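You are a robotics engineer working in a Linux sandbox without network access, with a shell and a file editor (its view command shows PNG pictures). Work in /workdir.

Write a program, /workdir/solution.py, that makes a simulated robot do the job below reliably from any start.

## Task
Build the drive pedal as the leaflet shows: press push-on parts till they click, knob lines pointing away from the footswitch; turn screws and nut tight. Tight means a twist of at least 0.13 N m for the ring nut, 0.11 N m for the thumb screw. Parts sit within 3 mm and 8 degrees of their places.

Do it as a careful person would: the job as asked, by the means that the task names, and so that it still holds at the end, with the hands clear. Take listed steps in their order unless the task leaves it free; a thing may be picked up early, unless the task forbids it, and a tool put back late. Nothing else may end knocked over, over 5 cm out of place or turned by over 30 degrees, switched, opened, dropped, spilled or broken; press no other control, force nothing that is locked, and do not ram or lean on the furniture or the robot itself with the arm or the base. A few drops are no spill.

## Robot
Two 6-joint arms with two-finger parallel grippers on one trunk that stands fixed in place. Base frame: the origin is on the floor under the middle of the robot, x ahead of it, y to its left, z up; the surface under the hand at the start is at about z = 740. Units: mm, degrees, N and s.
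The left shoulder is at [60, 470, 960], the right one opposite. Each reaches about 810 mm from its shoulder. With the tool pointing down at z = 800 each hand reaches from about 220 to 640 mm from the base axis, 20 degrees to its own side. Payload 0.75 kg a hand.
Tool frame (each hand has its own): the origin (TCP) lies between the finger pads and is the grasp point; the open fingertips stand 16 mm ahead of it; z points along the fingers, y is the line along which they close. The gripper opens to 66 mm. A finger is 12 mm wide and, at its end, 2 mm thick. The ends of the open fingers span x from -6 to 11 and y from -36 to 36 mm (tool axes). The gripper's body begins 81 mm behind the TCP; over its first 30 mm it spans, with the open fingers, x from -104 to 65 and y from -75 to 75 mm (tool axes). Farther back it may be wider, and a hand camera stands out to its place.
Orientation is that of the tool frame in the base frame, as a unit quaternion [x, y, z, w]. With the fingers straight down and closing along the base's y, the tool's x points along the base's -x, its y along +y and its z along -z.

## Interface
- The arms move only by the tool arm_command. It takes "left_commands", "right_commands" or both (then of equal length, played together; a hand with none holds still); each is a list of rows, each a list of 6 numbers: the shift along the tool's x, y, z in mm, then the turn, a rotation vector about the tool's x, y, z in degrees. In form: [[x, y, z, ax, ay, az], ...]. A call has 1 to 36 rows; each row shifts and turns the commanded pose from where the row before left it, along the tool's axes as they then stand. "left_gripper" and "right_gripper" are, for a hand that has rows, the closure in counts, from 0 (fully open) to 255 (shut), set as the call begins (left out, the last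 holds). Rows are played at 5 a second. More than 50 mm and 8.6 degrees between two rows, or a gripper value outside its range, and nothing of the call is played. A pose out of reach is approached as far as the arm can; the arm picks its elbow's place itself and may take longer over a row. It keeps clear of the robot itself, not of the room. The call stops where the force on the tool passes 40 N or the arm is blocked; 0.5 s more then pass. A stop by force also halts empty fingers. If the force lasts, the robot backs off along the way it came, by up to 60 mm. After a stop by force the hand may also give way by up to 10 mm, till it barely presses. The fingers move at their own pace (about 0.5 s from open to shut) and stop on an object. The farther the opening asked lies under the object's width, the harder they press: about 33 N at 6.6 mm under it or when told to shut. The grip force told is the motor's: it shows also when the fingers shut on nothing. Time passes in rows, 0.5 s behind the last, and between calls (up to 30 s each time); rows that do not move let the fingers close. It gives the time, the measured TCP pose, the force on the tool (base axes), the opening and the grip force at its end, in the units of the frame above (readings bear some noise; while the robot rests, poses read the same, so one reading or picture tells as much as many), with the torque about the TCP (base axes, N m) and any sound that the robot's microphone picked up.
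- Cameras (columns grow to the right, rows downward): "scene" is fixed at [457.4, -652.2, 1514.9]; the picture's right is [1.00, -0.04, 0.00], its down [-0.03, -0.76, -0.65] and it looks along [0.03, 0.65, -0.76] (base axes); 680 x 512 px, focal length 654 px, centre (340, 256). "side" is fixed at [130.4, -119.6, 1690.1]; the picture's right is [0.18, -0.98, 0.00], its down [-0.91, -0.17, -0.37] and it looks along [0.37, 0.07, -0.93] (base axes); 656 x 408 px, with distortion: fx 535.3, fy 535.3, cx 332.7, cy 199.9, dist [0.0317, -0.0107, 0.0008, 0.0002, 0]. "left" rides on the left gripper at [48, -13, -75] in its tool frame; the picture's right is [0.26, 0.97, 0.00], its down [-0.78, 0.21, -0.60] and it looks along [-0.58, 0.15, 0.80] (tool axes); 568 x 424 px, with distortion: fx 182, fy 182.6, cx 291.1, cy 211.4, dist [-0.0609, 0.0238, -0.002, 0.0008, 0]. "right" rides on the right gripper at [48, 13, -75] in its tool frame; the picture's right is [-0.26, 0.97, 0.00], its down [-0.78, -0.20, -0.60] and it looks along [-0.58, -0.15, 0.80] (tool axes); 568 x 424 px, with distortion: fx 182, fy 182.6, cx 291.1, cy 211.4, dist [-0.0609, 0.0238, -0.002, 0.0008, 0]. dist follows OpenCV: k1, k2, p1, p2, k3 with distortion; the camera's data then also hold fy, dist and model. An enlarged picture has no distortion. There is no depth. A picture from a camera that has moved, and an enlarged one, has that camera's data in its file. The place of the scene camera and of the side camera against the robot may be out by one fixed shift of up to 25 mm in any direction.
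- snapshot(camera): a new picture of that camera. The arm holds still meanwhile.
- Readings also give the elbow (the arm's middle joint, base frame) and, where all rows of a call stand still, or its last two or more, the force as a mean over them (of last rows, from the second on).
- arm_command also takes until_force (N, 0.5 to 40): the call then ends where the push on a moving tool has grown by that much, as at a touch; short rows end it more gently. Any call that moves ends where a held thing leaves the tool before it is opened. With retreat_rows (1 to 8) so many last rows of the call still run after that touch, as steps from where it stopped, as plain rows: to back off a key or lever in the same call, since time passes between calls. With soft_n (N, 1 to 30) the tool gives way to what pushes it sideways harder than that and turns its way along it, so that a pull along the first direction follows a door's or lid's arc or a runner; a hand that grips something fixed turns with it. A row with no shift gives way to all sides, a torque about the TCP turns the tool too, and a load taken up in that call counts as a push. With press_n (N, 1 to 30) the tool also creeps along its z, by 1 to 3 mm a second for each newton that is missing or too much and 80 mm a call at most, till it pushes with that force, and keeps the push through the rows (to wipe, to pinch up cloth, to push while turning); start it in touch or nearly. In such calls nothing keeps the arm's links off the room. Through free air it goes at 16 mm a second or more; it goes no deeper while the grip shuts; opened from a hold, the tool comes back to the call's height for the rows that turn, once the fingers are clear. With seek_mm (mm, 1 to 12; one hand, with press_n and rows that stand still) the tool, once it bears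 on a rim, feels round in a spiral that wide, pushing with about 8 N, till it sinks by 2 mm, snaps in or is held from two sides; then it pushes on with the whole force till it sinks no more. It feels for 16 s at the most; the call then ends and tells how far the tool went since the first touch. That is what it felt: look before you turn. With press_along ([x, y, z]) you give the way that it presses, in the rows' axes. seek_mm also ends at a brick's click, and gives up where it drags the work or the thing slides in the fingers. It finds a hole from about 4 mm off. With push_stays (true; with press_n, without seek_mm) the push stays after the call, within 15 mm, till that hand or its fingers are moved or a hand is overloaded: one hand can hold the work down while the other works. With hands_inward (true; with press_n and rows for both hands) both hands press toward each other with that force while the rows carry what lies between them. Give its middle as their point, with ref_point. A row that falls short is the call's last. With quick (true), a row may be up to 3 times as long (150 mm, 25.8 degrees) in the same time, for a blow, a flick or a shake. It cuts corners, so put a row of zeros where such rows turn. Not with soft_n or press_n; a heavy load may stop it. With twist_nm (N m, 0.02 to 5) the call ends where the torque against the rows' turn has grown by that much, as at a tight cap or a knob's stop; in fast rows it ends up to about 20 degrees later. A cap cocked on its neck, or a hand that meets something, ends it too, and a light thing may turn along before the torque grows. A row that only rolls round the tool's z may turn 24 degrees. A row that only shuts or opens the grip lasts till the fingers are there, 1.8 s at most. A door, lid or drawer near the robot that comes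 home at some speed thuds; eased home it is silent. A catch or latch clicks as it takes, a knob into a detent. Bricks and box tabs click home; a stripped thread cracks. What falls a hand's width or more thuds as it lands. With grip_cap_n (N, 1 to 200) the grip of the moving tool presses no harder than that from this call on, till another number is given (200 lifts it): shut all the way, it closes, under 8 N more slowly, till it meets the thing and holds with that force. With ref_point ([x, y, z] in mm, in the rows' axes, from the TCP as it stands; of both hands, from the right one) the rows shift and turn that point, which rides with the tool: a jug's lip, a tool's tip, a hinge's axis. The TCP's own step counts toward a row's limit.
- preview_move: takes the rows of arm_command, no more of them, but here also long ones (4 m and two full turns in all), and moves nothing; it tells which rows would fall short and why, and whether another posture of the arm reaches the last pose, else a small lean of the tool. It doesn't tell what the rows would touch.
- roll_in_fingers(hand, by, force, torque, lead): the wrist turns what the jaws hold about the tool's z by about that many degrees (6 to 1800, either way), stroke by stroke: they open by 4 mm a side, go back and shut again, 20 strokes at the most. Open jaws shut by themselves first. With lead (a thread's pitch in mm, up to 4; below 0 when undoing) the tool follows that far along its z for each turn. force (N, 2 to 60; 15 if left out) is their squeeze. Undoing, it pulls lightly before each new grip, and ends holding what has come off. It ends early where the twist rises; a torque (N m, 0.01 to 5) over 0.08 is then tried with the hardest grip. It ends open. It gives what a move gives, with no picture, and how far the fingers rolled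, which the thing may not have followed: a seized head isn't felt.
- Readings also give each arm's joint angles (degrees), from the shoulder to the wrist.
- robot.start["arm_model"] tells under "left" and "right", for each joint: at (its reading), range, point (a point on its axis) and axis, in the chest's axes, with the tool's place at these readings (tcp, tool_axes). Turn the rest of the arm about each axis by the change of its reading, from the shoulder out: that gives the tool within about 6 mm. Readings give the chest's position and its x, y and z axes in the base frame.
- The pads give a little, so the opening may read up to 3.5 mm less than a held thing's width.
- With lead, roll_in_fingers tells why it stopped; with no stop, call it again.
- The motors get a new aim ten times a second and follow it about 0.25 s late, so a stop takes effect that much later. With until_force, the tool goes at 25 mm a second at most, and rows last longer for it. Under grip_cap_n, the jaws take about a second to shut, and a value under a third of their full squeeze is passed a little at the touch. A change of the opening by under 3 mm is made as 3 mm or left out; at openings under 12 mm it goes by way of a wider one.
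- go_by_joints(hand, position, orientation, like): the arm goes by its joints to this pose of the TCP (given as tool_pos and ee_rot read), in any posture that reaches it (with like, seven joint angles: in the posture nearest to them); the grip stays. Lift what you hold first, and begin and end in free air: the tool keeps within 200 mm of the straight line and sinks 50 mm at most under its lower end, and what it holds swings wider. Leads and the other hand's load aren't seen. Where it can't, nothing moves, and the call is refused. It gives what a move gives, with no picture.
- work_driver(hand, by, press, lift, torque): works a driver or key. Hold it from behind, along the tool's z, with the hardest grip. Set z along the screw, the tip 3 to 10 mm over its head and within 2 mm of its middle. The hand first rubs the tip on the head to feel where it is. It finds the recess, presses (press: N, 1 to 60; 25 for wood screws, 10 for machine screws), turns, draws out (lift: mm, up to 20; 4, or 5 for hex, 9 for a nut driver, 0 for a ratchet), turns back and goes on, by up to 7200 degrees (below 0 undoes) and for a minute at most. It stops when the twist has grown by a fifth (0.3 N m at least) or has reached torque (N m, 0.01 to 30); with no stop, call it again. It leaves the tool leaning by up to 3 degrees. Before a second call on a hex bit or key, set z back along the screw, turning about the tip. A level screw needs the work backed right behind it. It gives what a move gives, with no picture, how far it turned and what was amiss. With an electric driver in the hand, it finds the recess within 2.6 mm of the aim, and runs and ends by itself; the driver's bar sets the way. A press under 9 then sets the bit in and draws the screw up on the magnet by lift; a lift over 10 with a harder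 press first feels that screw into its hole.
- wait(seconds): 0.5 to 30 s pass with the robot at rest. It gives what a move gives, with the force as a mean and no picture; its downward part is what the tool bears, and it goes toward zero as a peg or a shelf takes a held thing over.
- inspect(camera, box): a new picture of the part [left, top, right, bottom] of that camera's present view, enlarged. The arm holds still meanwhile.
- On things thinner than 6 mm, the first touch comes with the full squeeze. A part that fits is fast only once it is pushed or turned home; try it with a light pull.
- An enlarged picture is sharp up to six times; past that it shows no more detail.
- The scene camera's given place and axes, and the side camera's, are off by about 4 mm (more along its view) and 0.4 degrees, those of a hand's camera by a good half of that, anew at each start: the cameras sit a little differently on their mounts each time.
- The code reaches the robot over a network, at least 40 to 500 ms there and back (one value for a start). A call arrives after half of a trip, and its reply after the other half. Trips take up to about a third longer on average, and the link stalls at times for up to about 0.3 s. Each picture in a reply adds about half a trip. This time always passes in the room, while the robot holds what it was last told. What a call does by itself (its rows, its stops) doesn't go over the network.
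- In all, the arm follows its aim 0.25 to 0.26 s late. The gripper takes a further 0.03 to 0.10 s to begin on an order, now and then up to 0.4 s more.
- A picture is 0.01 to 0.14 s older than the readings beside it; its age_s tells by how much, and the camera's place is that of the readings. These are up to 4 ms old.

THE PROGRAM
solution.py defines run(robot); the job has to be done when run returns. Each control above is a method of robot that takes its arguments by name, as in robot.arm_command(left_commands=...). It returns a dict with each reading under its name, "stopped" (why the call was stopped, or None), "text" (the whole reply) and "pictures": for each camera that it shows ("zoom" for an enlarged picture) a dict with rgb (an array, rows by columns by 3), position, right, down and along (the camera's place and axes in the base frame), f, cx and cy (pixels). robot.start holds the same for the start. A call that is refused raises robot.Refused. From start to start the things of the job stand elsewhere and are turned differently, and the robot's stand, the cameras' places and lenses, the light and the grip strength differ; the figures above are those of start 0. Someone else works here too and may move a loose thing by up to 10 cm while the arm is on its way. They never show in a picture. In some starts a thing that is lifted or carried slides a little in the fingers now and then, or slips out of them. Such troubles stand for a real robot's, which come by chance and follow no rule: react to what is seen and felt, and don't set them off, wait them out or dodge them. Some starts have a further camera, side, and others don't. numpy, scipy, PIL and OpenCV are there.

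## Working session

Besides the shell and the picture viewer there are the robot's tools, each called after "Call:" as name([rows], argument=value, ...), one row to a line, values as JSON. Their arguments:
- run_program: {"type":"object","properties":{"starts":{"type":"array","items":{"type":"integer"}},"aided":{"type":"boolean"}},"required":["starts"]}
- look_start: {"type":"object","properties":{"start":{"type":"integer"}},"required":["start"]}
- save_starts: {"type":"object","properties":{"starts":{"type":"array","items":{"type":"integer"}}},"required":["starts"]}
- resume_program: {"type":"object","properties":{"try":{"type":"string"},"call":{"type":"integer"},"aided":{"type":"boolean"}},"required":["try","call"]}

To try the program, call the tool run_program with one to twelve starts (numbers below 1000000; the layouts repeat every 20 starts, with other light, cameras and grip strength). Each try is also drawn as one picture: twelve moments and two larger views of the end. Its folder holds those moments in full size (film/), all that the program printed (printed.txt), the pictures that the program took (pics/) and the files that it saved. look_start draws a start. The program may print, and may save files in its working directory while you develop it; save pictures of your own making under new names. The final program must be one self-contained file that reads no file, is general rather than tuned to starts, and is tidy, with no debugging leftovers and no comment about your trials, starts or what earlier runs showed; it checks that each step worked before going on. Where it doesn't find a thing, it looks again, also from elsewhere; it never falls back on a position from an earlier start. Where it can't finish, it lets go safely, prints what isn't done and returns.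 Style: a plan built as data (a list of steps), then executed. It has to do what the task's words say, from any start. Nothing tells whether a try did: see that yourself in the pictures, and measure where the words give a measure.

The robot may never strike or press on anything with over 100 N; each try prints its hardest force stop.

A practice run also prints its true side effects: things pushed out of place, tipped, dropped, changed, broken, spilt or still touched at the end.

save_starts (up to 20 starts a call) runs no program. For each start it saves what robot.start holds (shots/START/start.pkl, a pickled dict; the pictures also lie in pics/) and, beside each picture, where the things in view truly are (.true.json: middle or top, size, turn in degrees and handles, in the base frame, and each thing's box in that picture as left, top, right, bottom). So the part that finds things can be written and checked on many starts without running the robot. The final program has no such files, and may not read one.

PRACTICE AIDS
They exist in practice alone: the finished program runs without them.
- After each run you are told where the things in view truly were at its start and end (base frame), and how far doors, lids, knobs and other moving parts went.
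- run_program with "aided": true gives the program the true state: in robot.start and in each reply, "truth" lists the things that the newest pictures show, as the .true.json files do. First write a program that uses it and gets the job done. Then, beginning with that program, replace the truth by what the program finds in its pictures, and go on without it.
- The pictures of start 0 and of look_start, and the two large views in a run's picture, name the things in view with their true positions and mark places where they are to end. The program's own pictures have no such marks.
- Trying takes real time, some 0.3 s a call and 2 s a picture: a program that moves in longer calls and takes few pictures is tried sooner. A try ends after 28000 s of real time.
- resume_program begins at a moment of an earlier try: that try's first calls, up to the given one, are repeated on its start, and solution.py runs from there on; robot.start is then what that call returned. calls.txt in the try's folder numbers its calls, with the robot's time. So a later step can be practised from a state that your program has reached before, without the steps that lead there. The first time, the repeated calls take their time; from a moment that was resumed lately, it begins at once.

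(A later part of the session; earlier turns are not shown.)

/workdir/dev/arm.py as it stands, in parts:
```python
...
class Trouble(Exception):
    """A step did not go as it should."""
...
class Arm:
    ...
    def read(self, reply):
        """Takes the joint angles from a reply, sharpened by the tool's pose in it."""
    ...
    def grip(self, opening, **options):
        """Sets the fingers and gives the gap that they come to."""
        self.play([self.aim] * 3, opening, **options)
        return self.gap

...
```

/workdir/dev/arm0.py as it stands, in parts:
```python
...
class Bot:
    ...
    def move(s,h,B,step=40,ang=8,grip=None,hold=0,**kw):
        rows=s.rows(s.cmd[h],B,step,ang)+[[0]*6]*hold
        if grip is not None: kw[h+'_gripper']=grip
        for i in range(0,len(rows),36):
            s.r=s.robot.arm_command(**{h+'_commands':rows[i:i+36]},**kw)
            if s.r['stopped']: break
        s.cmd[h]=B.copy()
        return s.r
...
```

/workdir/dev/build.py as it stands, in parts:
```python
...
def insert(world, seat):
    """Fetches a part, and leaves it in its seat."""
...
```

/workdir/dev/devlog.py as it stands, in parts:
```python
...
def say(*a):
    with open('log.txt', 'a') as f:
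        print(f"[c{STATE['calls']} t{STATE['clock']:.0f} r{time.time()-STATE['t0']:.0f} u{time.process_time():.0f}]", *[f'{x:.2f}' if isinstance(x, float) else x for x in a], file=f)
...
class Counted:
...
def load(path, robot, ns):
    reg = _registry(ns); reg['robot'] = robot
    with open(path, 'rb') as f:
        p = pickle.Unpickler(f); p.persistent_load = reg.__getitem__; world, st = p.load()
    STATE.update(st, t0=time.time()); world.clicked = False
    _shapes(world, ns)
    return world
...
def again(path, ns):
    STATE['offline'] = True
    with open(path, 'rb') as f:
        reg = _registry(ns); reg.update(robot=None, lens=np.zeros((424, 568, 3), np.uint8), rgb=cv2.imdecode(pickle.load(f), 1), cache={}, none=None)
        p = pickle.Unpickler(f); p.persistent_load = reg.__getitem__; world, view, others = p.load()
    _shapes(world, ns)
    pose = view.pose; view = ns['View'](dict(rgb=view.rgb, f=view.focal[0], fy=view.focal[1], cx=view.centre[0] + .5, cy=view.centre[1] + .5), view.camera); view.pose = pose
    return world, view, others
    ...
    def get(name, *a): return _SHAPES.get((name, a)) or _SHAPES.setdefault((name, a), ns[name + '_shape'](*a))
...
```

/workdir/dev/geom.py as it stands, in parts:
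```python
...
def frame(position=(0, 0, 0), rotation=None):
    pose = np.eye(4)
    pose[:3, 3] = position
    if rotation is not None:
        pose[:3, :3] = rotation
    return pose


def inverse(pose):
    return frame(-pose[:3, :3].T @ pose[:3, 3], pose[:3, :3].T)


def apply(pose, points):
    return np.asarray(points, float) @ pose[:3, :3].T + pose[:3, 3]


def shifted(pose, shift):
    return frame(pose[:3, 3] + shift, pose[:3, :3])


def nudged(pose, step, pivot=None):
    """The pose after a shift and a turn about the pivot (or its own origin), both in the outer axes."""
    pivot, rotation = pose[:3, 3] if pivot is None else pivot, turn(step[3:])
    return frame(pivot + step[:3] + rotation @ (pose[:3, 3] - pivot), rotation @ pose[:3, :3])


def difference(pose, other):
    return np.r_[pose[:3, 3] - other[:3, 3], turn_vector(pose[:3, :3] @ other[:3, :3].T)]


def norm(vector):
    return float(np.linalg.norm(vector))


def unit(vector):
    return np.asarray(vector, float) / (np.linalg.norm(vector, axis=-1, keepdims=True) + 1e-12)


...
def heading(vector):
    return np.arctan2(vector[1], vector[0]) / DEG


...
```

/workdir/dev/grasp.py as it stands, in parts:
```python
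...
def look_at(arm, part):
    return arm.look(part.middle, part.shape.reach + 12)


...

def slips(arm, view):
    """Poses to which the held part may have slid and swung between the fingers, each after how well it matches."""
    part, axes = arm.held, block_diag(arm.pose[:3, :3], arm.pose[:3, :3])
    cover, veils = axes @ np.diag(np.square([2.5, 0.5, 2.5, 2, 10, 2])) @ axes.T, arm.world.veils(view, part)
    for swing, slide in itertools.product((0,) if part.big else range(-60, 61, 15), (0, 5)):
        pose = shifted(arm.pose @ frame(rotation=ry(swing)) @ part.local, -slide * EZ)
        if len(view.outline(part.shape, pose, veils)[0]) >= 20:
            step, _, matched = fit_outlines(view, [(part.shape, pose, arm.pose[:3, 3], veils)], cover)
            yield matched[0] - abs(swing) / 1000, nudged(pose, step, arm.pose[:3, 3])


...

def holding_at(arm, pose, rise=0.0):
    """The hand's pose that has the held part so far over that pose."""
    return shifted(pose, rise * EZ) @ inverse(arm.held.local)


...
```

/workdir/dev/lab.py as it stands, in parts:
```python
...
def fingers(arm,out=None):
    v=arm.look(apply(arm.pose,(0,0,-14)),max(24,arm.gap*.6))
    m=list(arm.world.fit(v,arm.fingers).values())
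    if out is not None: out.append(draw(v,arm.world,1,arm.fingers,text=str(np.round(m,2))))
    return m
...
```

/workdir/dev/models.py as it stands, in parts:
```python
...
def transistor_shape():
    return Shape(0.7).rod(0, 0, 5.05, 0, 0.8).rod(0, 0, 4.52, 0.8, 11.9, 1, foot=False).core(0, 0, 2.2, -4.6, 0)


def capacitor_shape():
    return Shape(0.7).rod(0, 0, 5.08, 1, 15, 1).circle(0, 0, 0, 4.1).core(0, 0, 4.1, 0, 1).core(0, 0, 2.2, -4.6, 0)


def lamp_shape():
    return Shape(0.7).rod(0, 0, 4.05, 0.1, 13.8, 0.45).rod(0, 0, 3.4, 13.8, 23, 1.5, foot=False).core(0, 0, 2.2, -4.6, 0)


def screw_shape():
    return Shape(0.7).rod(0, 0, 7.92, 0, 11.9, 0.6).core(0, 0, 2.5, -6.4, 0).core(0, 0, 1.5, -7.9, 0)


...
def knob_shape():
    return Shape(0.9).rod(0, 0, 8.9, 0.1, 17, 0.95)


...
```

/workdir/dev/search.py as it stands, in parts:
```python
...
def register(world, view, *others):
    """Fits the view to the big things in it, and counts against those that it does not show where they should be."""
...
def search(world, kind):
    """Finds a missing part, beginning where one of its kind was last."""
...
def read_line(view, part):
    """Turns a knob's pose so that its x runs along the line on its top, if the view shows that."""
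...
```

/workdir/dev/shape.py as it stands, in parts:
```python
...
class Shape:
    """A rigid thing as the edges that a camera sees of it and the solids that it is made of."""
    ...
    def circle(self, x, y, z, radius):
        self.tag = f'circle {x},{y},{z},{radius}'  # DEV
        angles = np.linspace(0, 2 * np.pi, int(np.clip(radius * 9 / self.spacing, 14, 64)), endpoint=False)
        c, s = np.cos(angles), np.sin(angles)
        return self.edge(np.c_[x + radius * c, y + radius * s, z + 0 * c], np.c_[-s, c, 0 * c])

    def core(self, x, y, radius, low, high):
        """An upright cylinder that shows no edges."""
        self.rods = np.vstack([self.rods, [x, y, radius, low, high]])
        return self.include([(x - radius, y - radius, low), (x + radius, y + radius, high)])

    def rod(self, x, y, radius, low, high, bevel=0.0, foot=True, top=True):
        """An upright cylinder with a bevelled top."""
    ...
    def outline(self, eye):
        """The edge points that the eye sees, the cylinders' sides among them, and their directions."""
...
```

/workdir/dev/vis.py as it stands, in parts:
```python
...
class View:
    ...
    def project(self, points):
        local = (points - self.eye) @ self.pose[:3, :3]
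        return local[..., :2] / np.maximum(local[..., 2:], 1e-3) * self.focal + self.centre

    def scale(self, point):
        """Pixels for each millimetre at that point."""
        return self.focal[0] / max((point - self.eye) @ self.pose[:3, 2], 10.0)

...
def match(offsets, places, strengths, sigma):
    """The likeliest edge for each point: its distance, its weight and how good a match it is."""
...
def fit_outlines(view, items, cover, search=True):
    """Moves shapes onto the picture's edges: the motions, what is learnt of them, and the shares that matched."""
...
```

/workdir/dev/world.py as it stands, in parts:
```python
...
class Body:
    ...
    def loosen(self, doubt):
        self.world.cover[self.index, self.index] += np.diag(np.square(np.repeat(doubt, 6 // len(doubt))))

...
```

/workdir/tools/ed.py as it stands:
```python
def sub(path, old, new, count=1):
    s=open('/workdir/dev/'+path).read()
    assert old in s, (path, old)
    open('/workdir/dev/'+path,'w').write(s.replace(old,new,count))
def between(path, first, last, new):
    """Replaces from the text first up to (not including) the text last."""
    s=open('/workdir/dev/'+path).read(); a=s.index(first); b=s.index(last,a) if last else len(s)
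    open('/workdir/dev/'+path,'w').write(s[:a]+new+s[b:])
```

View /workdir/view/s.png

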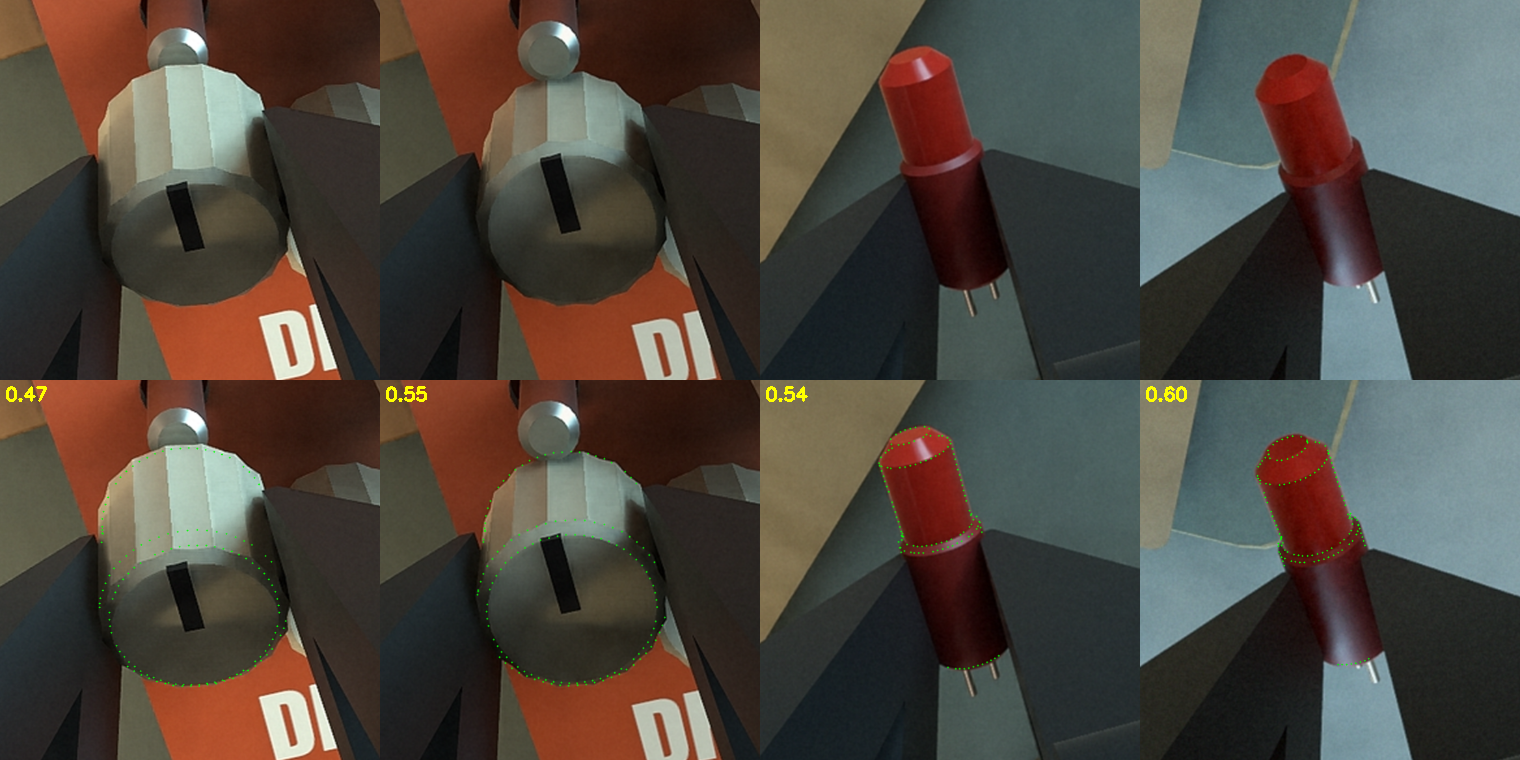

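```bash
cd /workdir && cp -r dev /tmp/dev_045 && PYTHONPATH=tools python3 - <<'E'
from ed import *
sub('models.py',"rod(0, 0, 5.05, 0, 0.8).rod(0, 0, 4.52, 0.8, 11.9, 1, foot=False)","rod(0, 0, 5.1, 0, 0.8).rod(0, 0, 4.57, 0.8, 11.9, 1, foot=False)")
sub('models.py',"rod(0, 0, 5.08, 1, 15, 1).circle(0, 0, 0, 4.1).core(0, 0, 4.1, 0, 1)","rod(0, 0, 5.17, 1, 15, 1).circle(0, 0, 0, 4.15).core(0, 0, 4.15, 0, 1)")
sub('models.py',"rod(0, 0, 4.05, 0.1, 13.8, 0.45).rod(0, 0, 3.4, 13.8, 23, 1.5, foot=False)","rod(0, 0, 4.12, 0.1, 13.6).rod(0, 0, 3.5, 13.6, 23, 1.5, foot=False)")
sub('models.py',"    return Shape(0.7).rod(0, 0, 7.92, 0, 11.9, 0.6).core(0, 0, 2.5, -6.4, 0).core(0, 0, 1.5, -7.9, 0)",
"    head = Shape(0.7).rod(0, 0, 7.92, 0.5, 11.3, top=False).circle(0, 0, 11.9, 7.35).core(0, 0, 7.35, 0, 11.9)\n    return head.core(0, 0, 2.5, -6.4, 0).core(0, 0, 1.5, -7.9, 0)")
sub('models.py',"rod(0, 0, 8.9, 0.1, 17, 0.95)","rod(0, 0, 8.86, 0.1, 17, 0.95)")
between('grasp.py','def slips(','def holding_at(','''def slipped_pose(arm, view, share):
    """The pose to which the held part has slid or swung between the fingers, if one explains the view much better."""
    part, pivot, axes = arm.held, arm.pose[:3, 3], block_diag(arm.pose[:3, :3], arm.pose[:3, :3])
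    cover, veils = axes @ np.diag(np.square([2.5, 0.5, 2.5, 2, 10, 2])) @ axes.T, arm.world.veils(view, part)

    def shown(pose):
        return len(view.outline(part.shape, pose, veils)[0])

    best = 1.5 * max(share - 0.25, 0) * shown(part.pose), None
    for swing, slide in itertools.product((0,) if part.big else range(-60, 61, 15), (0, 5)):
        pose = shifted(arm.pose @ frame(rotation=ry(swing)) @ part.local, -slide * EZ)
        if shown(pose) >= 20:
            step, _, (matched,) = fit_outlines(view, [(part.shape, pose, pivot, veils)], cover)
            pose = nudged(pose, step, pivot)
            if matched > max(MATCH, share + 0.05):
                best = max(best, ((matched - 0.25) * shown(pose), pose), key=lambda slip: slip[0])
    return best[1]


def check_hold(arm):
    """Measures the held part again, unless something hides it. False if it has moved in the fingers."""
    part, world, view = arm.held, arm.world, look_at(arm, arm.held)
    before = part.local  # DEV
    part.loosen([0.2, 0.05, 0.2, 0.2, 0.7, 0.2])
    share = register(world, view, part).get(part, 1)
    pose = slipped_pose(arm, view, share) if share < 0.6 else None
    if pose is not None:
        part.put(arm.hand, pose, [1, 0.3, 1, 1, 4, 1])
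        say('slip search', share)  # DEV
        share = register(world, view, part).get(part, 1)
    if share < 0.33 or arm.gap < arm.move.grip.width - 4:
        raise Trouble(f'the {part.name} has slipped')
    read_line(view, part)
    say('in hand', difference(part.local, before))  # DEV
    return pose is None


''')
E
cat > /tmp/t9.py <<'E'
import sys,os,time,pickle,collections; sys.path.insert(0,'/workdir/dev'); os.chdir('/tmp')
os.environ['OMP_NUM_THREADS']='1'; os.environ['OPENBLAS_NUM_THREADS']='1'
import build as M, devlog, grasp, search
from build import *
cv2.setNumThreads(1)
grasp.say=search.say=lambda *a:None; search.note=lambda *a:None
ALL=pickle.load(open('/tmp/held.pkl','rb'))
mode=sys.argv[1]; rng=np.random.default_rng(0)
data=[d for d in ALL if 0<d[2]<0.6] if mode=='false' else [d for d in ALL if d[2]>0][::9]
res=collections.defaultdict(collections.Counter)
for f,h,s in data:
    w,view,others=devlog.again(f,vars(M)); part=others[0]
    arm=[a for a in w.arms if a.held is part]
    if not arm: continue
    arm=arm[0]; grasp.look_at=lambda a,p: view
    if norm(difference(part.local,inverse(arm.move.grip.pose))[3:])>10: continue
    true=part.local.copy(); sw=sl=0
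    if mode!='false':
        sw=rng.choice([-1,1])*rng.uniform(0,8 if part.big else 45); sl=rng.uniform(0,5)
        part.local=inverse(arm.pose)@shifted(arm.pose@frame(rotation=ry(sw))@part.local,sl*EZ)
    try:
        r=check_hold(arm); e=np.abs(apply(part.local,part.kind.ends)-apply(true,part.kind.ends)).max()
        out=('kept' if r else 'moved')+(' ok' if e<1.5 else ' WRONG')
    except Trouble: out='trouble'; e=0
    res[h][out]+=1
    if 'ok' not in out or mode=='false' and not r: print(f[14:],h,s,out,f'{e:.1f} {sw:.0f} {sl:.1f}',flush=True)
for h in res: print(h,dict(res[h]))
E
(python3 /tmp/t9.py false > /tmp/o1.txt 2>&1 &  python3 /tmp/t9.py true > /tmp/o2.txt 2>&1; wait); cat /tmp/o1.txt; echo; cat /tmp/o2.txt
```

```text
042_start60/k0146.pkl screw 0.57 kept WRONG 4.0 0 0.0
042_start66/k0093.pkl cap 0.46 moved WRONG 4.9 0 0.0
042_start66/k0094.pkl cap 0.51 moved WRONG 3.7 0 0.0
045_start72/k0339.pkl knob 0.5 moved WRONG 1.8 0 0.0
045_start72/k0409.pkl knob 0.47 moved WRONG 1.9 0 0.0
045_start80/k0072.pkl cap 0.54 moved WRONG 2.3 0 0.0
045_start80/k0129.pkl transistor 0.55 moved WRONG 2.9 0 0.0
045_start81/k0111.pkl battery 0.58 moved WRONG 18.7 0 0.0
screw {'kept ok': 168, 'kept WRONG': 1}
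knob {'kept ok': 47, 'moved WRONG': 2}
board {'kept ok': 5}
lamp {'kept ok': 12}
transistor {'kept ok': 30, 'moved WRONG': 1}
cap {'moved WRONG': 3}
battery {'kept ok': 5, 'moved WRONG': 1}
yellow capacitor {'kept ok': 1}
blue capacitor {'kept ok': 1}

042_start60/k0071.pkl battery 0.62 kept WRONG 3.0 12 0.2
042_start60/k0147.pkl screw 0.64 moved WRONG 2.2 27 3.6
042_start60/k0201.pkl nut 0.75 kept WRONG 2.7 -0 4.3
042_start61/k0146.pkl knob 0.65 kept WRONG 2.2 2 3.6
042_start62/k0068.pkl cap 0.7 kept WRONG 2.6 -6 3.4
042_start63/k0184.pkl screw 0.55 kept WRONG 3.0 -10 3.1
042_start65/k0159.pkl transistor 0.59 moved WRONG 2.5 9 0.5
042_start67/k0117.pkl cap 0.92 kept WRONG 4.3 -43 2.3
042_start68/k0118.pkl transistor 0.72 kept WRONG 3.1 5 3.6
042_start68/k0154.pkl lamp 0.67 moved WRONG 1.9 39 4.9
042_start69/k0127.pkl screw 0.62 moved WRONG 2.7 -20 4.7
042_start69/k0192.pkl screw 0.79 moved WRONG 3.8 -1 3.6
042_start69/k0231.pkl nut 0.71 kept WRONG 2.7 1 3.8
042_start70/k0086.pkl board 0.72 kept WRONG 10.2 -7 0.3
045_start72/k0068.pkl battery 0.76 moved WRONG 9.7 -40 1.1
045_start72/k0094.pkl battery 0.67 kept WRONG 4.1 -6 1.4
045_start72/k0114.pkl transistor 0.76 moved WRONG 1.7 25 4.0
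045_start72/k0279.pkl washer 0.82 kept WRONG 2.5 -2 4.1
045_start73/k0106.pkl battery 0.67 moved WRONG 4.1 -19 2.4
045_start73/k0142.pkl transistor 0.68 moved WRONG 2.5 -12 4.3
045_start73/k0154.pkl transistor 0.65 moved WRONG 2.6 -40 2.6
045_start75/k0105.pkl battery 0.71 moved WRONG 2.0 -8 4.4
045_start75/k0170.pkl lamp 0.73 kept WRONG 2.2 11 0.7
045_start75/k0225.pkl screw 0.54 kept WRONG 4.9 -25 2.9
045_start76/k0135.pkl transistor 0.59 moved WRONG 3.0 -0 3.9
045_start76/k0195.pkl lamp 0.64 kept WRONG 3.3 8 3.4
045_start76/k0365.pkl knob 0.57 moved WRONG 2.2 6 0.4
045_start76/k0378.pkl knob 0.57 kept WRONG 2.6 3 4.3
045_start77/k0222.pkl screw 0.68 moved WRONG 2.7 43 4.0
045_start78/k0159.pkl lamp 0.7 moved WRONG 7.9 -32 3.9
045_start78/k0201.pkl screw 0.53 kept WRONG 2.8 10 1.8
045_start79/k0105.pkl battery 0.75 moved WRONG 2.4 21 4.3
045_start79/k0128.pkl board 0.68 kept WRONG 2.3 -2 3.8
045_start79/k0145.pkl transistor 0.68 moved WRONG 2.0 26 0.5
045_start79/k0177.pkl lamp 0.53 moved WRONG 3.1 -19 2.1
045_start80/k0071.pkl cap 0.6 moved WRONG 2.7 26 0.2
045_start81/k0121.pkl battery 0.69 kept WRONG 6.0 -8 3.4
045_start81/k0138.pkl transistor 0.75 moved WRONG 1.6 -16 1.6
045_start81/k0157.pkl transistor 0.83 moved WRONG 1.5 9 2.6
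045_start83/k0122.pkl transistor 0.75 moved WRONG 1.8 18 1.2
045_start83/k0151.pkl transistor 0.74 kept WRONG 1.6 -4 1.8
battery {'kept WRONG': 3, 'moved ok': 6, 'moved WRONG': 4}
shell {'moved ok': 5, 'kept ok': 3}
screw {'moved WRONG': 4, 'kept ok': 3, 'moved ok': 19, 'kept WRONG': 3}
washer {'moved ok': 3, 'kept WRONG': 1}
nut {'kept WRONG': 2, 'moved ok': 2}
knob {'kept WRONG': 2, 'moved ok': 15, 'kept ok': 2, 'moved WRONG': 1}
cap {'moved ok': 6, 'kept WRONG': 2, 'moved WRONG': 1}
board {'kept ok': 5, 'moved ok': 2, 'kept WRONG': 2}
transistor {'moved ok': 20, 'kept ok': 3, 'moved WRONG': 9, 'kept WRONG': 2}
yellow capacitor {'moved ok': 5}
lamp {'moved WRONG': 3, 'moved ok': 4, 'kept WRONG': 2}
blue capacitor {'moved ok': 8}
```

```bash
cd /workdir && cat > /tmp/t7.py <<'E'
import sys,os,time; sys.path.insert(0,'/workdir/dev'); os.chdir('/tmp')
import build as M, devlog, grasp
from build import *
ims=[]
for f in sys.argv[1:]:
    w,view,others=devlog.again('/workdir/runs/'+f,vars(M))
    part=others[0]; arm=[a for a in w.arms if a.held is part][0]; grasp.look_at=lambda a,p: view
    c=view.project(part.middle); s=view.scale(part.middle); r=int(s*(part.shape.reach+4))
    def draw(col):
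        im=np.ascontiguousarray(view.rgb[...,::-1]); big=cv2.resize(im,None,fx=2,fy=2,interpolation=cv2.INTER_CUBIC)
        for u in view.project(view.outline(part.shape,part.pose,w.veils(view,part),1500)[0]): cv2.circle(big,(int(2*u[0]+.5),int(2*u[1]+.5)),2,col,-1)
        return cv2.resize(cv2.getRectSubPix(big,(4*r,4*r),(2*c[0],2*c[1])),(350,350),interpolation=cv2.INTER_AREA)
    a=draw((0,255,255)); check_hold(arm); ims.append(np.vstack([a,draw((0,255,0))]))
cv2.imwrite('/workdir/view/s.png',np.hstack(ims))
E
python3 /tmp/t7.py 042_start66/k0093.pkl 045_start80/k0072.pkl 045_start80/k0129.pkl 045_start81/k0111.pkl; tail -12 /tmp/log.txt | cut -c1-150
```

```text
[c0 t0 r1 u3] v3 r mat:0.78/0.5 cap:0.56/1.2 chi 8
[c0 t0 r2 u4] slip search 0.56
[c0 t0 r2 u4] v4 r mat:0.79/0.3 cap:0.64/0.9 chi 2
[c0 t0 r2 u4] in hand [ 1.55  0.56 -2.29  0.27  2.15  0.66]
[c0 t0 r2 u5] v5 r shell:0.79/0.8 board:0.54/0.3 transistor:0.49/0.7 chi 2
[c0 t0 r3 u6] slip search 0.49
[c0 t0 r3 u6] v6 r shell:0.81/0.4 board:0.54/0.0 transistor:0.68/0.1 chi 1
[c0 t0 r3 u6] in hand [-1.49 -0.55  2.91  0.13 -0.49 -0.2 ]
[c0 t0 r3 u7] v7 r mat:0.55/0.9 plate:0.76/0.7 shell:0.98/0.5 battery:0.55/0.2 chi 12
[c0 t0 r4 u8] slip search 0.55
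[c0 t0 r4 u8] v8 r mat:0.57/1.0 plate:0.72/0.3 shell:0.99/0.2 battery:0.64/0.2 chi 3
[c0 t0 r4 u8] in hand [ -8.05   0.39  -6.99  -1.15 -30.6   -0.57]
```

View /workdir/view/s.png

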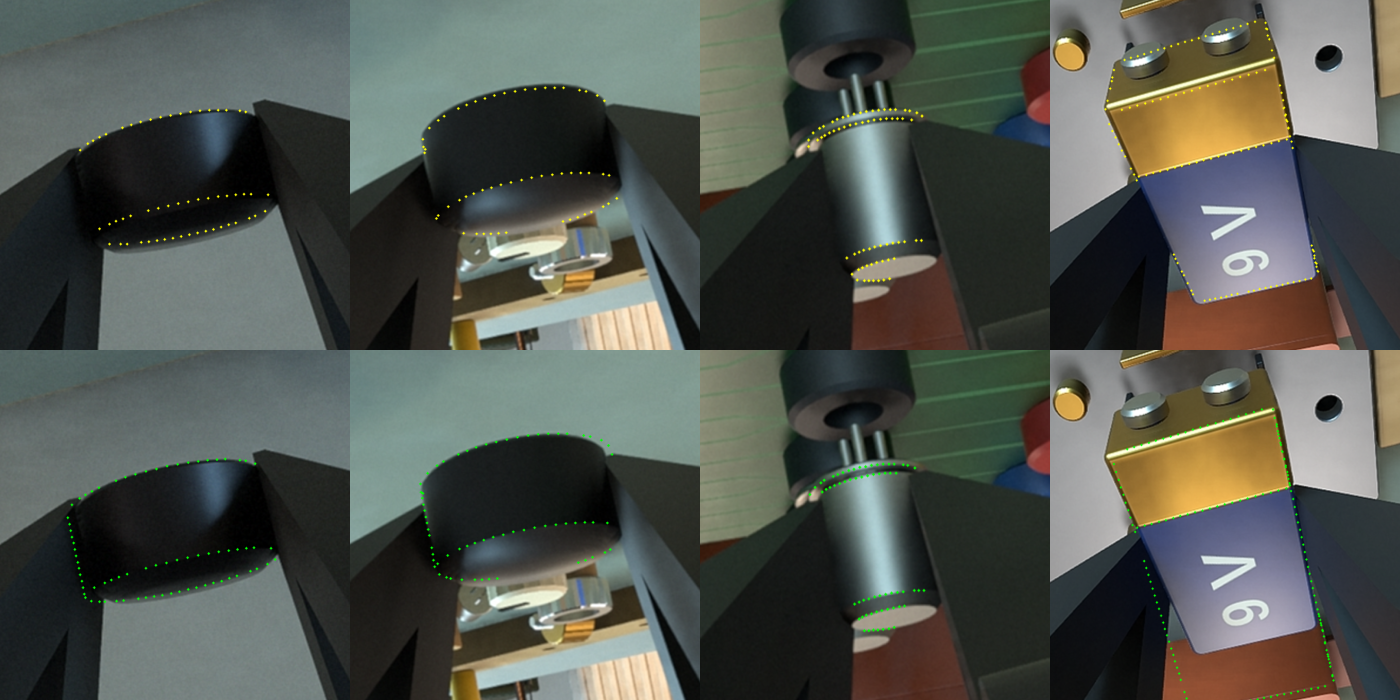

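```bash
cd /workdir && cat > /tmp/sl.py <<'E'
import re,glob,os,numpy as np
for d in sorted(glob.glob('/workdir/runs/04[0-5]_*')):
    if not os.path.exists(d+'/log.txt'): continue
    L=open(d+'/log.txt').read().splitlines(); held=None;n=0
    for i,l in enumerate(L):
        m=re.search(r'\] take (\w+( capacitor)?)',l)
        if m: held=m.group(1); n=0
        m=re.search(r'\] in hand \[(.*)\]',l)
        if m:
            v=np.array(m.group(1).split(),float); n+=1
            if (np.linalg.norm(v[:3])>(1.7 if n>1 else 3) or np.linalg.norm(v[3:])>(4 if n>1 else 8)) and not (held=='knob' and abs(v[5])>3) and held!='screw':
                vv=[x for x in L[i-4:i] if re.search(r'\] v\d',x)][-1]
                print(d[14:],held,n,v.round(1),re.search(r'v\d+',vv).group(0),re.findall(held+r':[\d.]+',vv))
        if 'has slipped' in l: print(d[14:],held,n,l[:8],'SLIPPED')
E
python3 /tmp/sl.py
```

```text
041_start44 shell 1 [ 0.2  0.   5.5  0.2  0.1 -0. ] v94 ['shell:0.91']
041_start44 shell 2 [-0.1  0.   4.  -0.1 -0.1 -0. ] v96 ['shell:0.93']
041_start45 nut 0 [c620 t1 SLIPPED
041_start45 nut 0 [c620 t1 SLIPPED
041_start47 shell 2 [-0.1 -0.1  4.2  0.3 -0.1  0.1] v117 ['shell:0.88']
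042_start69 screw 1 [c716 t1 SLIPPED
042_start70 board 2 [-1.1 -0.   5.4 -0.1 -3.9 -0.1] v86 ['board:0.72']
045_start72 knob 2 [ -1.8   0.2  -0.2  -0.4 -10.3  -2. ] v351 ['knob:0.61']
045_start72 knob 3 [-1.9  0.5 -0.4 -1.9 -9.6  0.4] v353 ['knob:0.65']
045_start72 knob 13 [ 1.8  0.  -0.2 -0.2 11.1  1.3] v410 ['knob:0.71']
045_start76 transistor 4 [ 8.4 -1.4  1.1  0.6 -7.  -1.5] v144 ['transistor:0.64']
045_start76 transistor 5 [ 11.3  -1.7   6.3   0.2 -15.5  -2.6] v146 []
045_start77 screw 0 [c967 t2 SLIPPED
045_start77 screw 2 [c1032 t SLIPPED
045_start78 battery 4 [ 1.9  1.1 -2.2 -0.9  3.7  0.7] v87 ['battery:0.79']
045_start79 battery 4 [ 1.5  0.2 -1.2 -0.2  2.3 -0.2] v107 ['battery:0.86']
045_start80 transistor 4 [-1.4 -0.6  2.8  0.2 -0.6 -0.3] v130 ['transistor:0.68']
```

```bash
cd /workdir && PYTHONPATH=tools python3 - <<'E'
from ed import *
sub('grasp.py',"if matched > max(MATCH, share + 0.05):","if matched > max(0.52, share + 0.22):")
sub('grasp.py',"if share < 0.6 else None","if share < 0.55 else None")
E
sed -i 's/e<1.5/e<2.5/' /tmp/t9.py
(python3 /tmp/t9.py false > /tmp/o1.txt 2>&1 &  python3 /tmp/t9.py true > /tmp/o2.txt 2>&1; wait); cat /tmp/o1.txt; echo; grep -v pkl /tmp/o2.txt; grep -c trouble /tmp/o2.txt;  grep 'moved WRONG' /tmp/o2.txt | grep pkl
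```

```text
042_start60/k0146.pkl screw 0.57 kept WRONG 4.0 0 0.0
045_start72/k0339.pkl knob 0.5 moved ok 1.8 0 0.0
045_start72/k0409.pkl knob 0.47 moved ok 1.9 0 0.0
screw {'kept ok': 168, 'kept WRONG': 1}
knob {'kept ok': 47, 'moved ok': 2}
board {'kept ok': 5}
lamp {'kept ok': 12}
transistor {'kept ok': 31}
cap {'kept ok': 3}
battery {'kept ok': 6}
yellow capacitor {'kept ok': 1}
blue capacitor {'kept ok': 1}

battery {'kept WRONG': 4, 'moved WRONG': 2, 'moved ok': 7}
shell {'moved ok': 5, 'kept ok': 3}
screw {'moved ok': 18, 'kept ok': 3, 'kept WRONG': 5, 'moved WRONG': 3}
washer {'moved ok': 3, 'kept WRONG': 1}
nut {'kept WRONG': 2, 'moved ok': 2}
knob {'kept ok': 4, 'moved ok': 15, 'kept WRONG': 1}
cap {'moved ok': 6, 'kept WRONG': 3}
board {'kept ok': 6, 'kept WRONG': 2, 'moved ok': 1}
transistor {'moved ok': 24, 'kept ok': 5, 'moved WRONG': 3, 'kept WRONG': 2}
yellow capacitor {'moved ok': 5}
lamp {'moved ok': 5, 'kept ok': 1, 'kept WRONG': 1, 'moved WRONG': 2}
blue capacitor {'moved ok': 8}
0
042_start65/k0159.pkl transistor 0.59 moved WRONG 2.5 9 0.5
042_start69/k0127.pkl screw 0.62 moved WRONG 2.7 -20 4.7
042_start69/k0192.pkl screw 0.79 moved WRONG 3.8 -1 3.6
045_start72/k0068.pkl battery 0.76 moved WRONG 9.7 -40 1.1
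045_start73/k0106.pkl battery 0.67 moved WRONG 4.1 -19 2.4
045_start73/k0154.pkl transistor 0.65 moved WRONG 2.6 -40 2.6
045_start76/k0135.pkl transistor 0.59 moved WRONG 3.0 -0 3.9
045_start77/k0222.pkl screw 0.68 moved WRONG 2.7 43 4.0
045_start78/k0159.pkl lamp 0.7 moved WRONG 7.9 -32 3.9
045_start79/k0177.pkl lamp 0.53 moved WRONG 3.1 -19 2.1
```

```bash
cd /workdir && cat tools/ins.py; python3 tools/ins.py 'runs/045*' knob 170 | head -30
```

```text
import re,glob,sys
# ins.py runglob name : one line per insertion
for f in sorted(glob.glob(f'/workdir/runs/{sys.argv[1]}/log.txt')):
    step=''; out=''
    for l in open(f):
        t=l.split('] ',1)[1] if '] ' in l else ''
        if t.startswith('STEP'): step=t
        if sys.argv[2] not in step: continue
        w=t.replace('[',' ').replace(']',' ').split()
        if t.startswith('lined up'): last=f' L({float(w[2]):.1f},{float(w[3]):.1f})'
        if t.startswith('enter'):
            out+=last+f' e{float(w[2]):.1f}'; last=''
            if out.count(' e')%2==0: out+=f'({float(w[3]):.1f},{float(w[4]):.1f})'
        if t.startswith('sink'): out+=f' s{float(w[2]):.1f}'
        if t.startswith('push'): out+=f' {w[1]}:{float(w[4]):.1f}'
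        if 'snap' in t or 'click' in t: out+=' *'
        if t.startswith(('down','TROUBLE','set down')) and out:
            print(f.split('start')[1][:-8], out[:int(sys.argv[3]) if len(sys.argv)>3 else 230], '' if t.startswith('down') else t[:24].strip()); out=''
```

```bash
cd /workdir && python3 tools/ins.py '04[25]*' knob 210 | head -30; python3 tools/ins.py '045*' cap 150 | tail -32; grep -n "enter 11.8" runs/045_start72/log.txt | head -8 | cut -c1-170
```

```text
61  L(0.2,-0.5) e10.3 e7.2(-0.6,0.3) s1.2 s0.4 4:0.2 7:0.3 10:0.1 13:0.2 16:0.0 * 19:-0.9 
61  L(0.2,-0.0) e10.6 e7.8(-0.5,0.3) s2.7 s-0.1 4:-0.2 7:-0.1 10:-0.3 13:-0.5 16:-0.5 19:-0.7 * 22:-1.6 
61  L(-0.1,0.0) e10.1 e7.2(0.3,0.0) s1.7 s0.1 4:0.1 7:0.1 10:-0.1 13:-0.1 16:-0.2 19:-0.4 * 22:-1.4 
64  L(0.0,-0.2) e10.5 e8.2(-0.1,0.0) s3.5 s-0.1 4:-0.2 7:-0.2 10:-0.2 13:-0.3 16:-0.4 19:-0.5 * 22:-1.5 
64  L(-0.2,0.4) e9.9 e6.8(-1.1,-0.6) s2.0 s0.1 4:-0.1 7:-0.1 10:-0.3 13:-0.2 16:-0.4 * 19:-1.1 
64  L(0.5,0.7) e11.3 e10.1(-0.3,-0.4) s5.3 s0.5 s0.5 4:0.5 7:0.2 * 10:-0.6 
67  L(0.1,-0.2) e9.7 e7.2(-0.4,-0.2) s2.2 s-0.1 4:-0.2 7:-0.2 10:-0.2 13:-0.2 16:-0.3 19:-0.5 * 22:-1.4 
67  L(-0.1,-0.3) e10.2 e6.8(0.0,-0.4) s0.5 * 4:-1.1 
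67  L(-0.4,0.0) e9.7 e6.7(-0.6,-0.9) s1.6 s-0.1 4:-0.3 7:-0.2 10:-0.3 13:-0.3 16:-0.3 * 19:-1.4 
70  L(0.2,-0.0) e10.2 e8.2(-0.2,0.4) s3.4 s0.2 4:0.1 7:0.0 10:-0.1 13:-0.1 16:-0.2 19:-0.2 22:-0.2 25:-0.5 28:-0.7 * 31:-1.4 
70  L(0.2,-0.3) e9.2 e5.7(-0.4,-0.2) s0.1 4:-0.1 7:-0.2 10:-0.2 13:-0.2 16:-0.4 19:-0.6 * 22:-1.4 
70  L(-0.1,-0.4) e10.0 e6.5(-0.4,-0.2) s2.3 s-0.4 4:-0.5 7:-0.6 10:-0.7 13:-0.6 16:-0.7 19:-0.8 22:-0.9 * 25:-1.6 
72  L(-0.2,0.3) e10.4 e8.1(-0.2,-1.0) s2.3 s0.4 4:0.1 7:0.1 10:0.1 13:0.0 16:0.1 19:-0.1 22:-0.2 * 25:-1.4 
72  L(0.2,0.2) e10.5 e10.4(0.2,-0.2) s10.3 4:10.3 7:6.0 10:-0.1 13:-0.5 16:-0.6 19:-1.0 * 22:-1.7 
72  L(-0.2,0.2) e10.8 e10.4(0.9,-0.5) s10.1 4:10.1 7:10.1 10:10.1 13:10.1 16:10.0 19:10.0 22:9.1 25:8.1 28:6.2 * 31:-8.3 
72  L(0.6,1.1) e12.0 e4.6(-0.5,-1.4) s2.7 s2.7 4:2.7 7:2.6 10:2.5 13:2.4 16:2.4 19:2.2 22:2.0 25:1.8 28:-0.6 
72  L(2.2,0.2) e19.0 e19.0(0.6,0.3) L(2.4,0.6) e18.8 e18.8(-0.0,0.5) L(1.2,0.3) e19.0 e19.0(0.5,0.2) L(1.1,3.5) e18.8 e18.8(0.4,0.5) L(1.1,2.4) e18.5 e18.6(0.7,0.8) L(1.6,0.1) e18.9 e18.9(0.2,0.2) L(2.8,1.0) e18.7 TROUBLE the knob does no
72  L(0.3,0.4) e14.2 e14.2(0.5,-0.2) L(-0.8,0.5) e11.1 e11.1(0.1,-0.0) L(0.1,0.2) e13.9 e13.7(0.1,0.1) L(0.3,0.2) e13.6 e13.5(0.2,0.1) L(-0.0,0.2) e13.2 e11.4(-1.0,0.5) L(-0.2,0.1) e13.6 e9.9(-2.3,0.7) s9.7 4:9.6  
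76  L(0.1,-0.1) e11.8 e11.6(0.4,0.7) L(0.3,-0.1) e11.9 e9.5(-0.6,-0.3) s5.9 s1.7 s1.2 4:1.1 7:1.1 10:0.8 13:0.8 16:0.8 19:0.8 * 22:0.1 
76  L(0.4,-0.1) e11.3 e10.7(-0.1,-0.5) L(0.5,0.4) e10.6 e10.4(1.0,0.5) s10.4 4:10.4 7:10.3 10:10.3 13:10.3 16:10.4 19:10.4 22:10.2 25:10.0 28:9.7 31:8.1 34:-5.2 
76  L(-0.1,0.2) e10.5 e8.0(-0.6,-0.5) s2.1 s0.2 4:-0.1 7:-0.1 10:-0.1 13:-0.2 * 16:-1.1 
76  L(0.1,0.2) e10.9 e10.7(-0.1,0.4) L(-0.2,-0.0) e9.4 e6.9(-0.3,-0.0) s1.6 s0.1 4:0.1 7:-0.2 10:-0.2 13:-0.3 16:-0.0 19:-0.1 * 22:-0.8 
78  L(-0.3,-0.2) e9.1 e6.4(-0.8,-0.7) s0.8 s0.7 4:0.4 7:0.4 10:0.3 13:0.4 16:0.4 19:0.3 22:0.2 * 25:-0.6 
78  L(0.3,0.2) e11.3 e11.2(0.3,0.0) L(0.3,-0.2) e11.0 e11.0(1.0,0.3) L(0.0,-0.2) e10.8 e10.7(-0.0,-0.3) L(-0.3,-0.0) e9.9 e7.4(-0.5,-1.7) s1.4 s-0.4 4:-0.4 7:-0.3 10:-0.5 13:-0.4 16:-0.5 * 19:-1.3 
78  L(0.4,-0.2) e11.1 e11.2(0.0,0.0) L(-0.2,0.1) e11.2 e11.2(0.2,0.8) L(0.5,-0.1) e11.2 e11.2(-0.4,-0.6) L(-0.1,0.2) e10.6 e6.8(-1.4,-0.8) s2.2 s0.1 4:-0.2 7:-0.1 * 10:-1.1 
82  L(-0.2,-0.3) e11.9 e9.6(-0.1,-0.3) s4.9 s0.8 s0.4 4:-0.0 7:-0.0 10:-0.1 13:-0.1 16:-0.3 * 19:-0.8 
82  L(0.4,-0.3) e11.3 e7.7(-0.4,-0.1) s2.3 s0.2 4:0.3 7:0.3 10:0.1 13:0.2 16:0.1 19:0.1 22:-0.1 * 25:-1.1 
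82  L(-0.2,0.1) e10.8 e7.1(-0.4,-1.3) s2.4 s0.5 4:0.2 7:0.2 10:-0.2 13:-0.1 * 16:-0.9 
72  L(-0.2,-0.1) e3.9 e1.1(0.5,-0.2) * s0.2 
72  L(0.2,0.2) e3.6 e1.1(0.3,0.2) s1.1 4:1.0 7:0.8 * 10:0.0 
72  L(-0.2,-0.1) e3.7 e1.9(0.5,0.2) s1.9 4:1.8 7:1.6 * 10:0.9 
75  L(0.3,-0.2) e3.5 e1.6(-0.7,-0.2) * s0.6 s0.5 
75  L(-0.3,-0.1) e2.6 e1.6(0.5,0.7) s1.4 4:1.2 7:1.1 * 10:0.6 
76  L(-0.1,0.2) e3.2 e2.1(0.3,0.1) * s1.3 
76  L(0.4,-0.2) e4.5 e4.4(0.8,1.6) L(0.0,-0.3) e4.6 e4.6(0.5,1.5) L(-0.4,0.3) e4.3 e4.3(1.1,2.1) L(0.2,-0.2) e4.3 e4.3(1.0,1.9) L(-0.4,-0.1) e4.4 e4.4(0. 
76  L(-0.1,0.3) e6.9 e4.2(-0.6,-0.1) s1.6 s1.6 4:1.6 7:1.5 10:1.5 13:1.5 * 16:0.3 
77  L(0.1,0.2) e3.2 e1.9(0.8,-0.2) * s0.8 s0.9 
77  L(0.1,-0.3) e3.9 e1.8(0.6,1.2) s1.7 * 4:0.4 
78  L(0.2,-0.1) e3.1 e1.9(0.2,-0.1) s1.5 4:1.4 * 7:0.5 
78  L(-0.1,-0.1) e3.6 e1.5(0.1,0.6) s1.4 4:1.4 * 7:0.3 
78  L(0.1,-0.3) e5.2 e2.1(-0.8,-0.2) s1.8 4:1.9 * 7:0.8 
79  L(0.1,-0.1) e3.0 e1.8(-0.1,0.1) s1.6 * 4:0.8 
79  L(-0.1,-0.1) e3.0 e1.3(0.1,0.5) s1.2 * 4:0.3 
80  L(-0.3,-0.2) e3.9 e1.6(-0.7,-0.7) s1.4 * 4:0.7 
80  L(0.2,0.3) e2.7 e1.4(0.4,0.7) * s0.6 
81  L(0.3,-0.2) e4.3 e1.5(0.6,0.3) s1.4 4:1.2 * 7:0.1 
81  L(-0.4,0.1) e3.7 e3.2(0.7,0.9) s1.0 s1.0 * 4:-0.3 
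82  L(0.1,0.1) e2.1 e1.6(-0.1,-0.2) * s0.7 
82  L(-0.1,-0.2) e3.0 e1.9(0.2,0.7) * s0.4 
82  L(-0.3,-0.4) e4.5 e2.6(0.1,1.2) s2.1 4:2.0 7:2.0 10:1.6 * 13:-0.9 
1064:[c1527 t3458 r4663 u359] enter 11.80 10.39 [ 0.31 -0.63 10.39 -0.06 -0.1  -0.03] F [3 2 2] model [-13  -9  10]
1065:[c1528 t3460 r4666 u359] enter 11.80 8.09 [-0.24 -1.04  8.09 -0.09 -0.04 -0.05] F [-2 -1  3] model [-16 -11  11]
1103:[c1561 t3524 r4761 u362] enter 11.80 10.54 [ 0.12 -0.19 10.54  0.06 -0.15 -0.01] F [2 1 7] model [-17 -11  11]
1104:[c1562 t3525 r4765 u362] enter 11.80 10.43 [ 0.23 -0.19 10.43  0.09 -0.18 -0.03] F [ 5  2 11] model [-16 -10  13]
1148:[c1603 t3615 r4869 u368] enter 11.80 10.78 [ 0.48 -0.72 10.78 -0.14 -0.07  0.02] F [-4 -3  4] model [-8 -6 10]
1149:[c1604 t3617 r4873 u368] enter 11.80 10.41 [ 0.92 -0.51 10.41 -0.02 -0.36  0.06] F [ 7  5 13] model [-16 -12  11]
1204:[c1660 t3723 r5074 u375] enter 11.80 11.96 [ 1.25  0.21 11.96  0.18 -0.25  0.01] F [9 4 1] model [-22 -13   7]
1205:[c1661 t3724 r5078 u375] enter 11.80 4.62 [-0.46 -1.37  4.62 -0.45  0.42 -0.13] F [-12  -8  -2] model [27 16  8]
```

```bash
cd /workdir && cat > /tmp/bias.py <<'E'
import sys,os,re,glob,pickle,collections; sys.path.insert(0,'/workdir/dev'); os.chdir('/tmp')
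import build as M, devlog
from build import *
res=collections.defaultdict(list)
for f in sorted(glob.glob(f'/workdir/runs/{sys.argv[1]}/log.txt')):
    L=open(f).read().splitlines(); v=lu=None; ev=[]
    for l in L:
        t=l.split('] ',1)[1] if '] ' in l else ''
        w=t.replace('[',' ').replace(']',' ').split()
        if re.match(r'v\d+ ',t): lastv=int(w[0][1:])
        if t.startswith('lined up'): v=lastv; lu=np.array(w[2:5],float); ev=[]
        if t.startswith(('enter','sink')) and v: ev.append((w[0],float(w[1]),np.array(w[3:6],float)))
        if t.startswith('down') and v and ev:
            sinks=[e for e in ev if e[0]=='sink']
            if sinks and sinks[-1][2][2]<2.5:
                k=f[:-7]+f'k{v:04d}.pkl'
                if os.path.exists(k):
                    w_,view,others=devlog.again(k,vars(M)); part=others[0]; arm=[a for a in w_.arms if a.held is part][0]
                    d=(lu+sinks[0][2])*(1,1,0); R=arm.pose[:3,:3]; x=unit(R[:,0]*(1,1,0)); y=unit(R[:,1]*(1,1,0))
                    drift=ev[0][2] if ev[0][0]=='enter' else ev[0][2]
                    res[part.name].append((d[0],d[1],d@x,d@y,heading(x),drift[0],drift[1]))
            v=None
for k,v in res.items():
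    v=np.array(v); print(f'{k:17s}',len(v),'world',v[:,:2].mean(0).round(2),'hand',v[:,2:4].mean(0).round(2),'sd',v[:,2:4].std(0).round(2),'heading',np.percentile(v[:,4],[10,50,90]).round(),'first drift',v[:,5:].mean(0).round(2),v[:,5:].std(0).round(2))
E
python3 /tmp/bias.py '04[1-5]_*'
```

```text
board             33 world [0.07 0.1 ] hand [-0.11 -0.03] sd [0.44 0.39] heading [-112.    1.    3.] first drift [-0.12 -0.03] [0.53 0.41]
washer            12 world [-0.51 -0.38] hand [-0.12 -0.32] sd [0.41 0.53] heading [-129.   90.  119.] first drift [-0.13 -0.1 ] [0.51 0.57]
shell             3 world [-0.34 -0.18] hand [-0.38 -0.15] sd [0.55 0.52] heading [-141.    2.    5.] first drift [ 0.41 -0.19] [0.15 0.42]
cap               8 world [0.14 0.17] hand [-0.02  0.24] sd [0.3  0.22] heading [-165.   37.  169.] first drift [-0.13  0.05] [0.33 0.29]
knob              22 world [-0.15 -0.18] hand [-0.07 -0.09] sd [0.34 0.3 ] heading [-163.  -51.  101.] first drift [-0.09 -0.17] [0.36 0.44]
battery           16 world [ 0.13 -0.01] hand [-0.08  0.08] sd [0.27 0.31] heading [-88.  91.  92.] first drift [-0.36 -0.23] [0.42 0.58]
transistor        44 world [0.2  0.04] hand [-0.02 -0.15] sd [0.68 0.51] heading [-103.  -74.  136.] first drift [0.22 0.08] [0.47 0.3 ]
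lamp              12 world [0.26 0.23] hand [-0.15 -0.09] sd [0.27 0.37] heading [-91. -89.  75.] first drift [-0.05 -0.21] [0.51 0.37]
yellow capacitor  12 world [0.22 0.06] hand [ 0.06 -0.13] sd [0.27 0.55] heading [-75. 100. 122.] first drift [-0.01 -0.16] [0.6  0.42]
blue capacitor    12 world [0.16 0.07] hand [0.07 0.14] sd [0.22 0.22] heading [-28. 121. 136.] first drift [0.24 0.45] [0.27 0.47]
```

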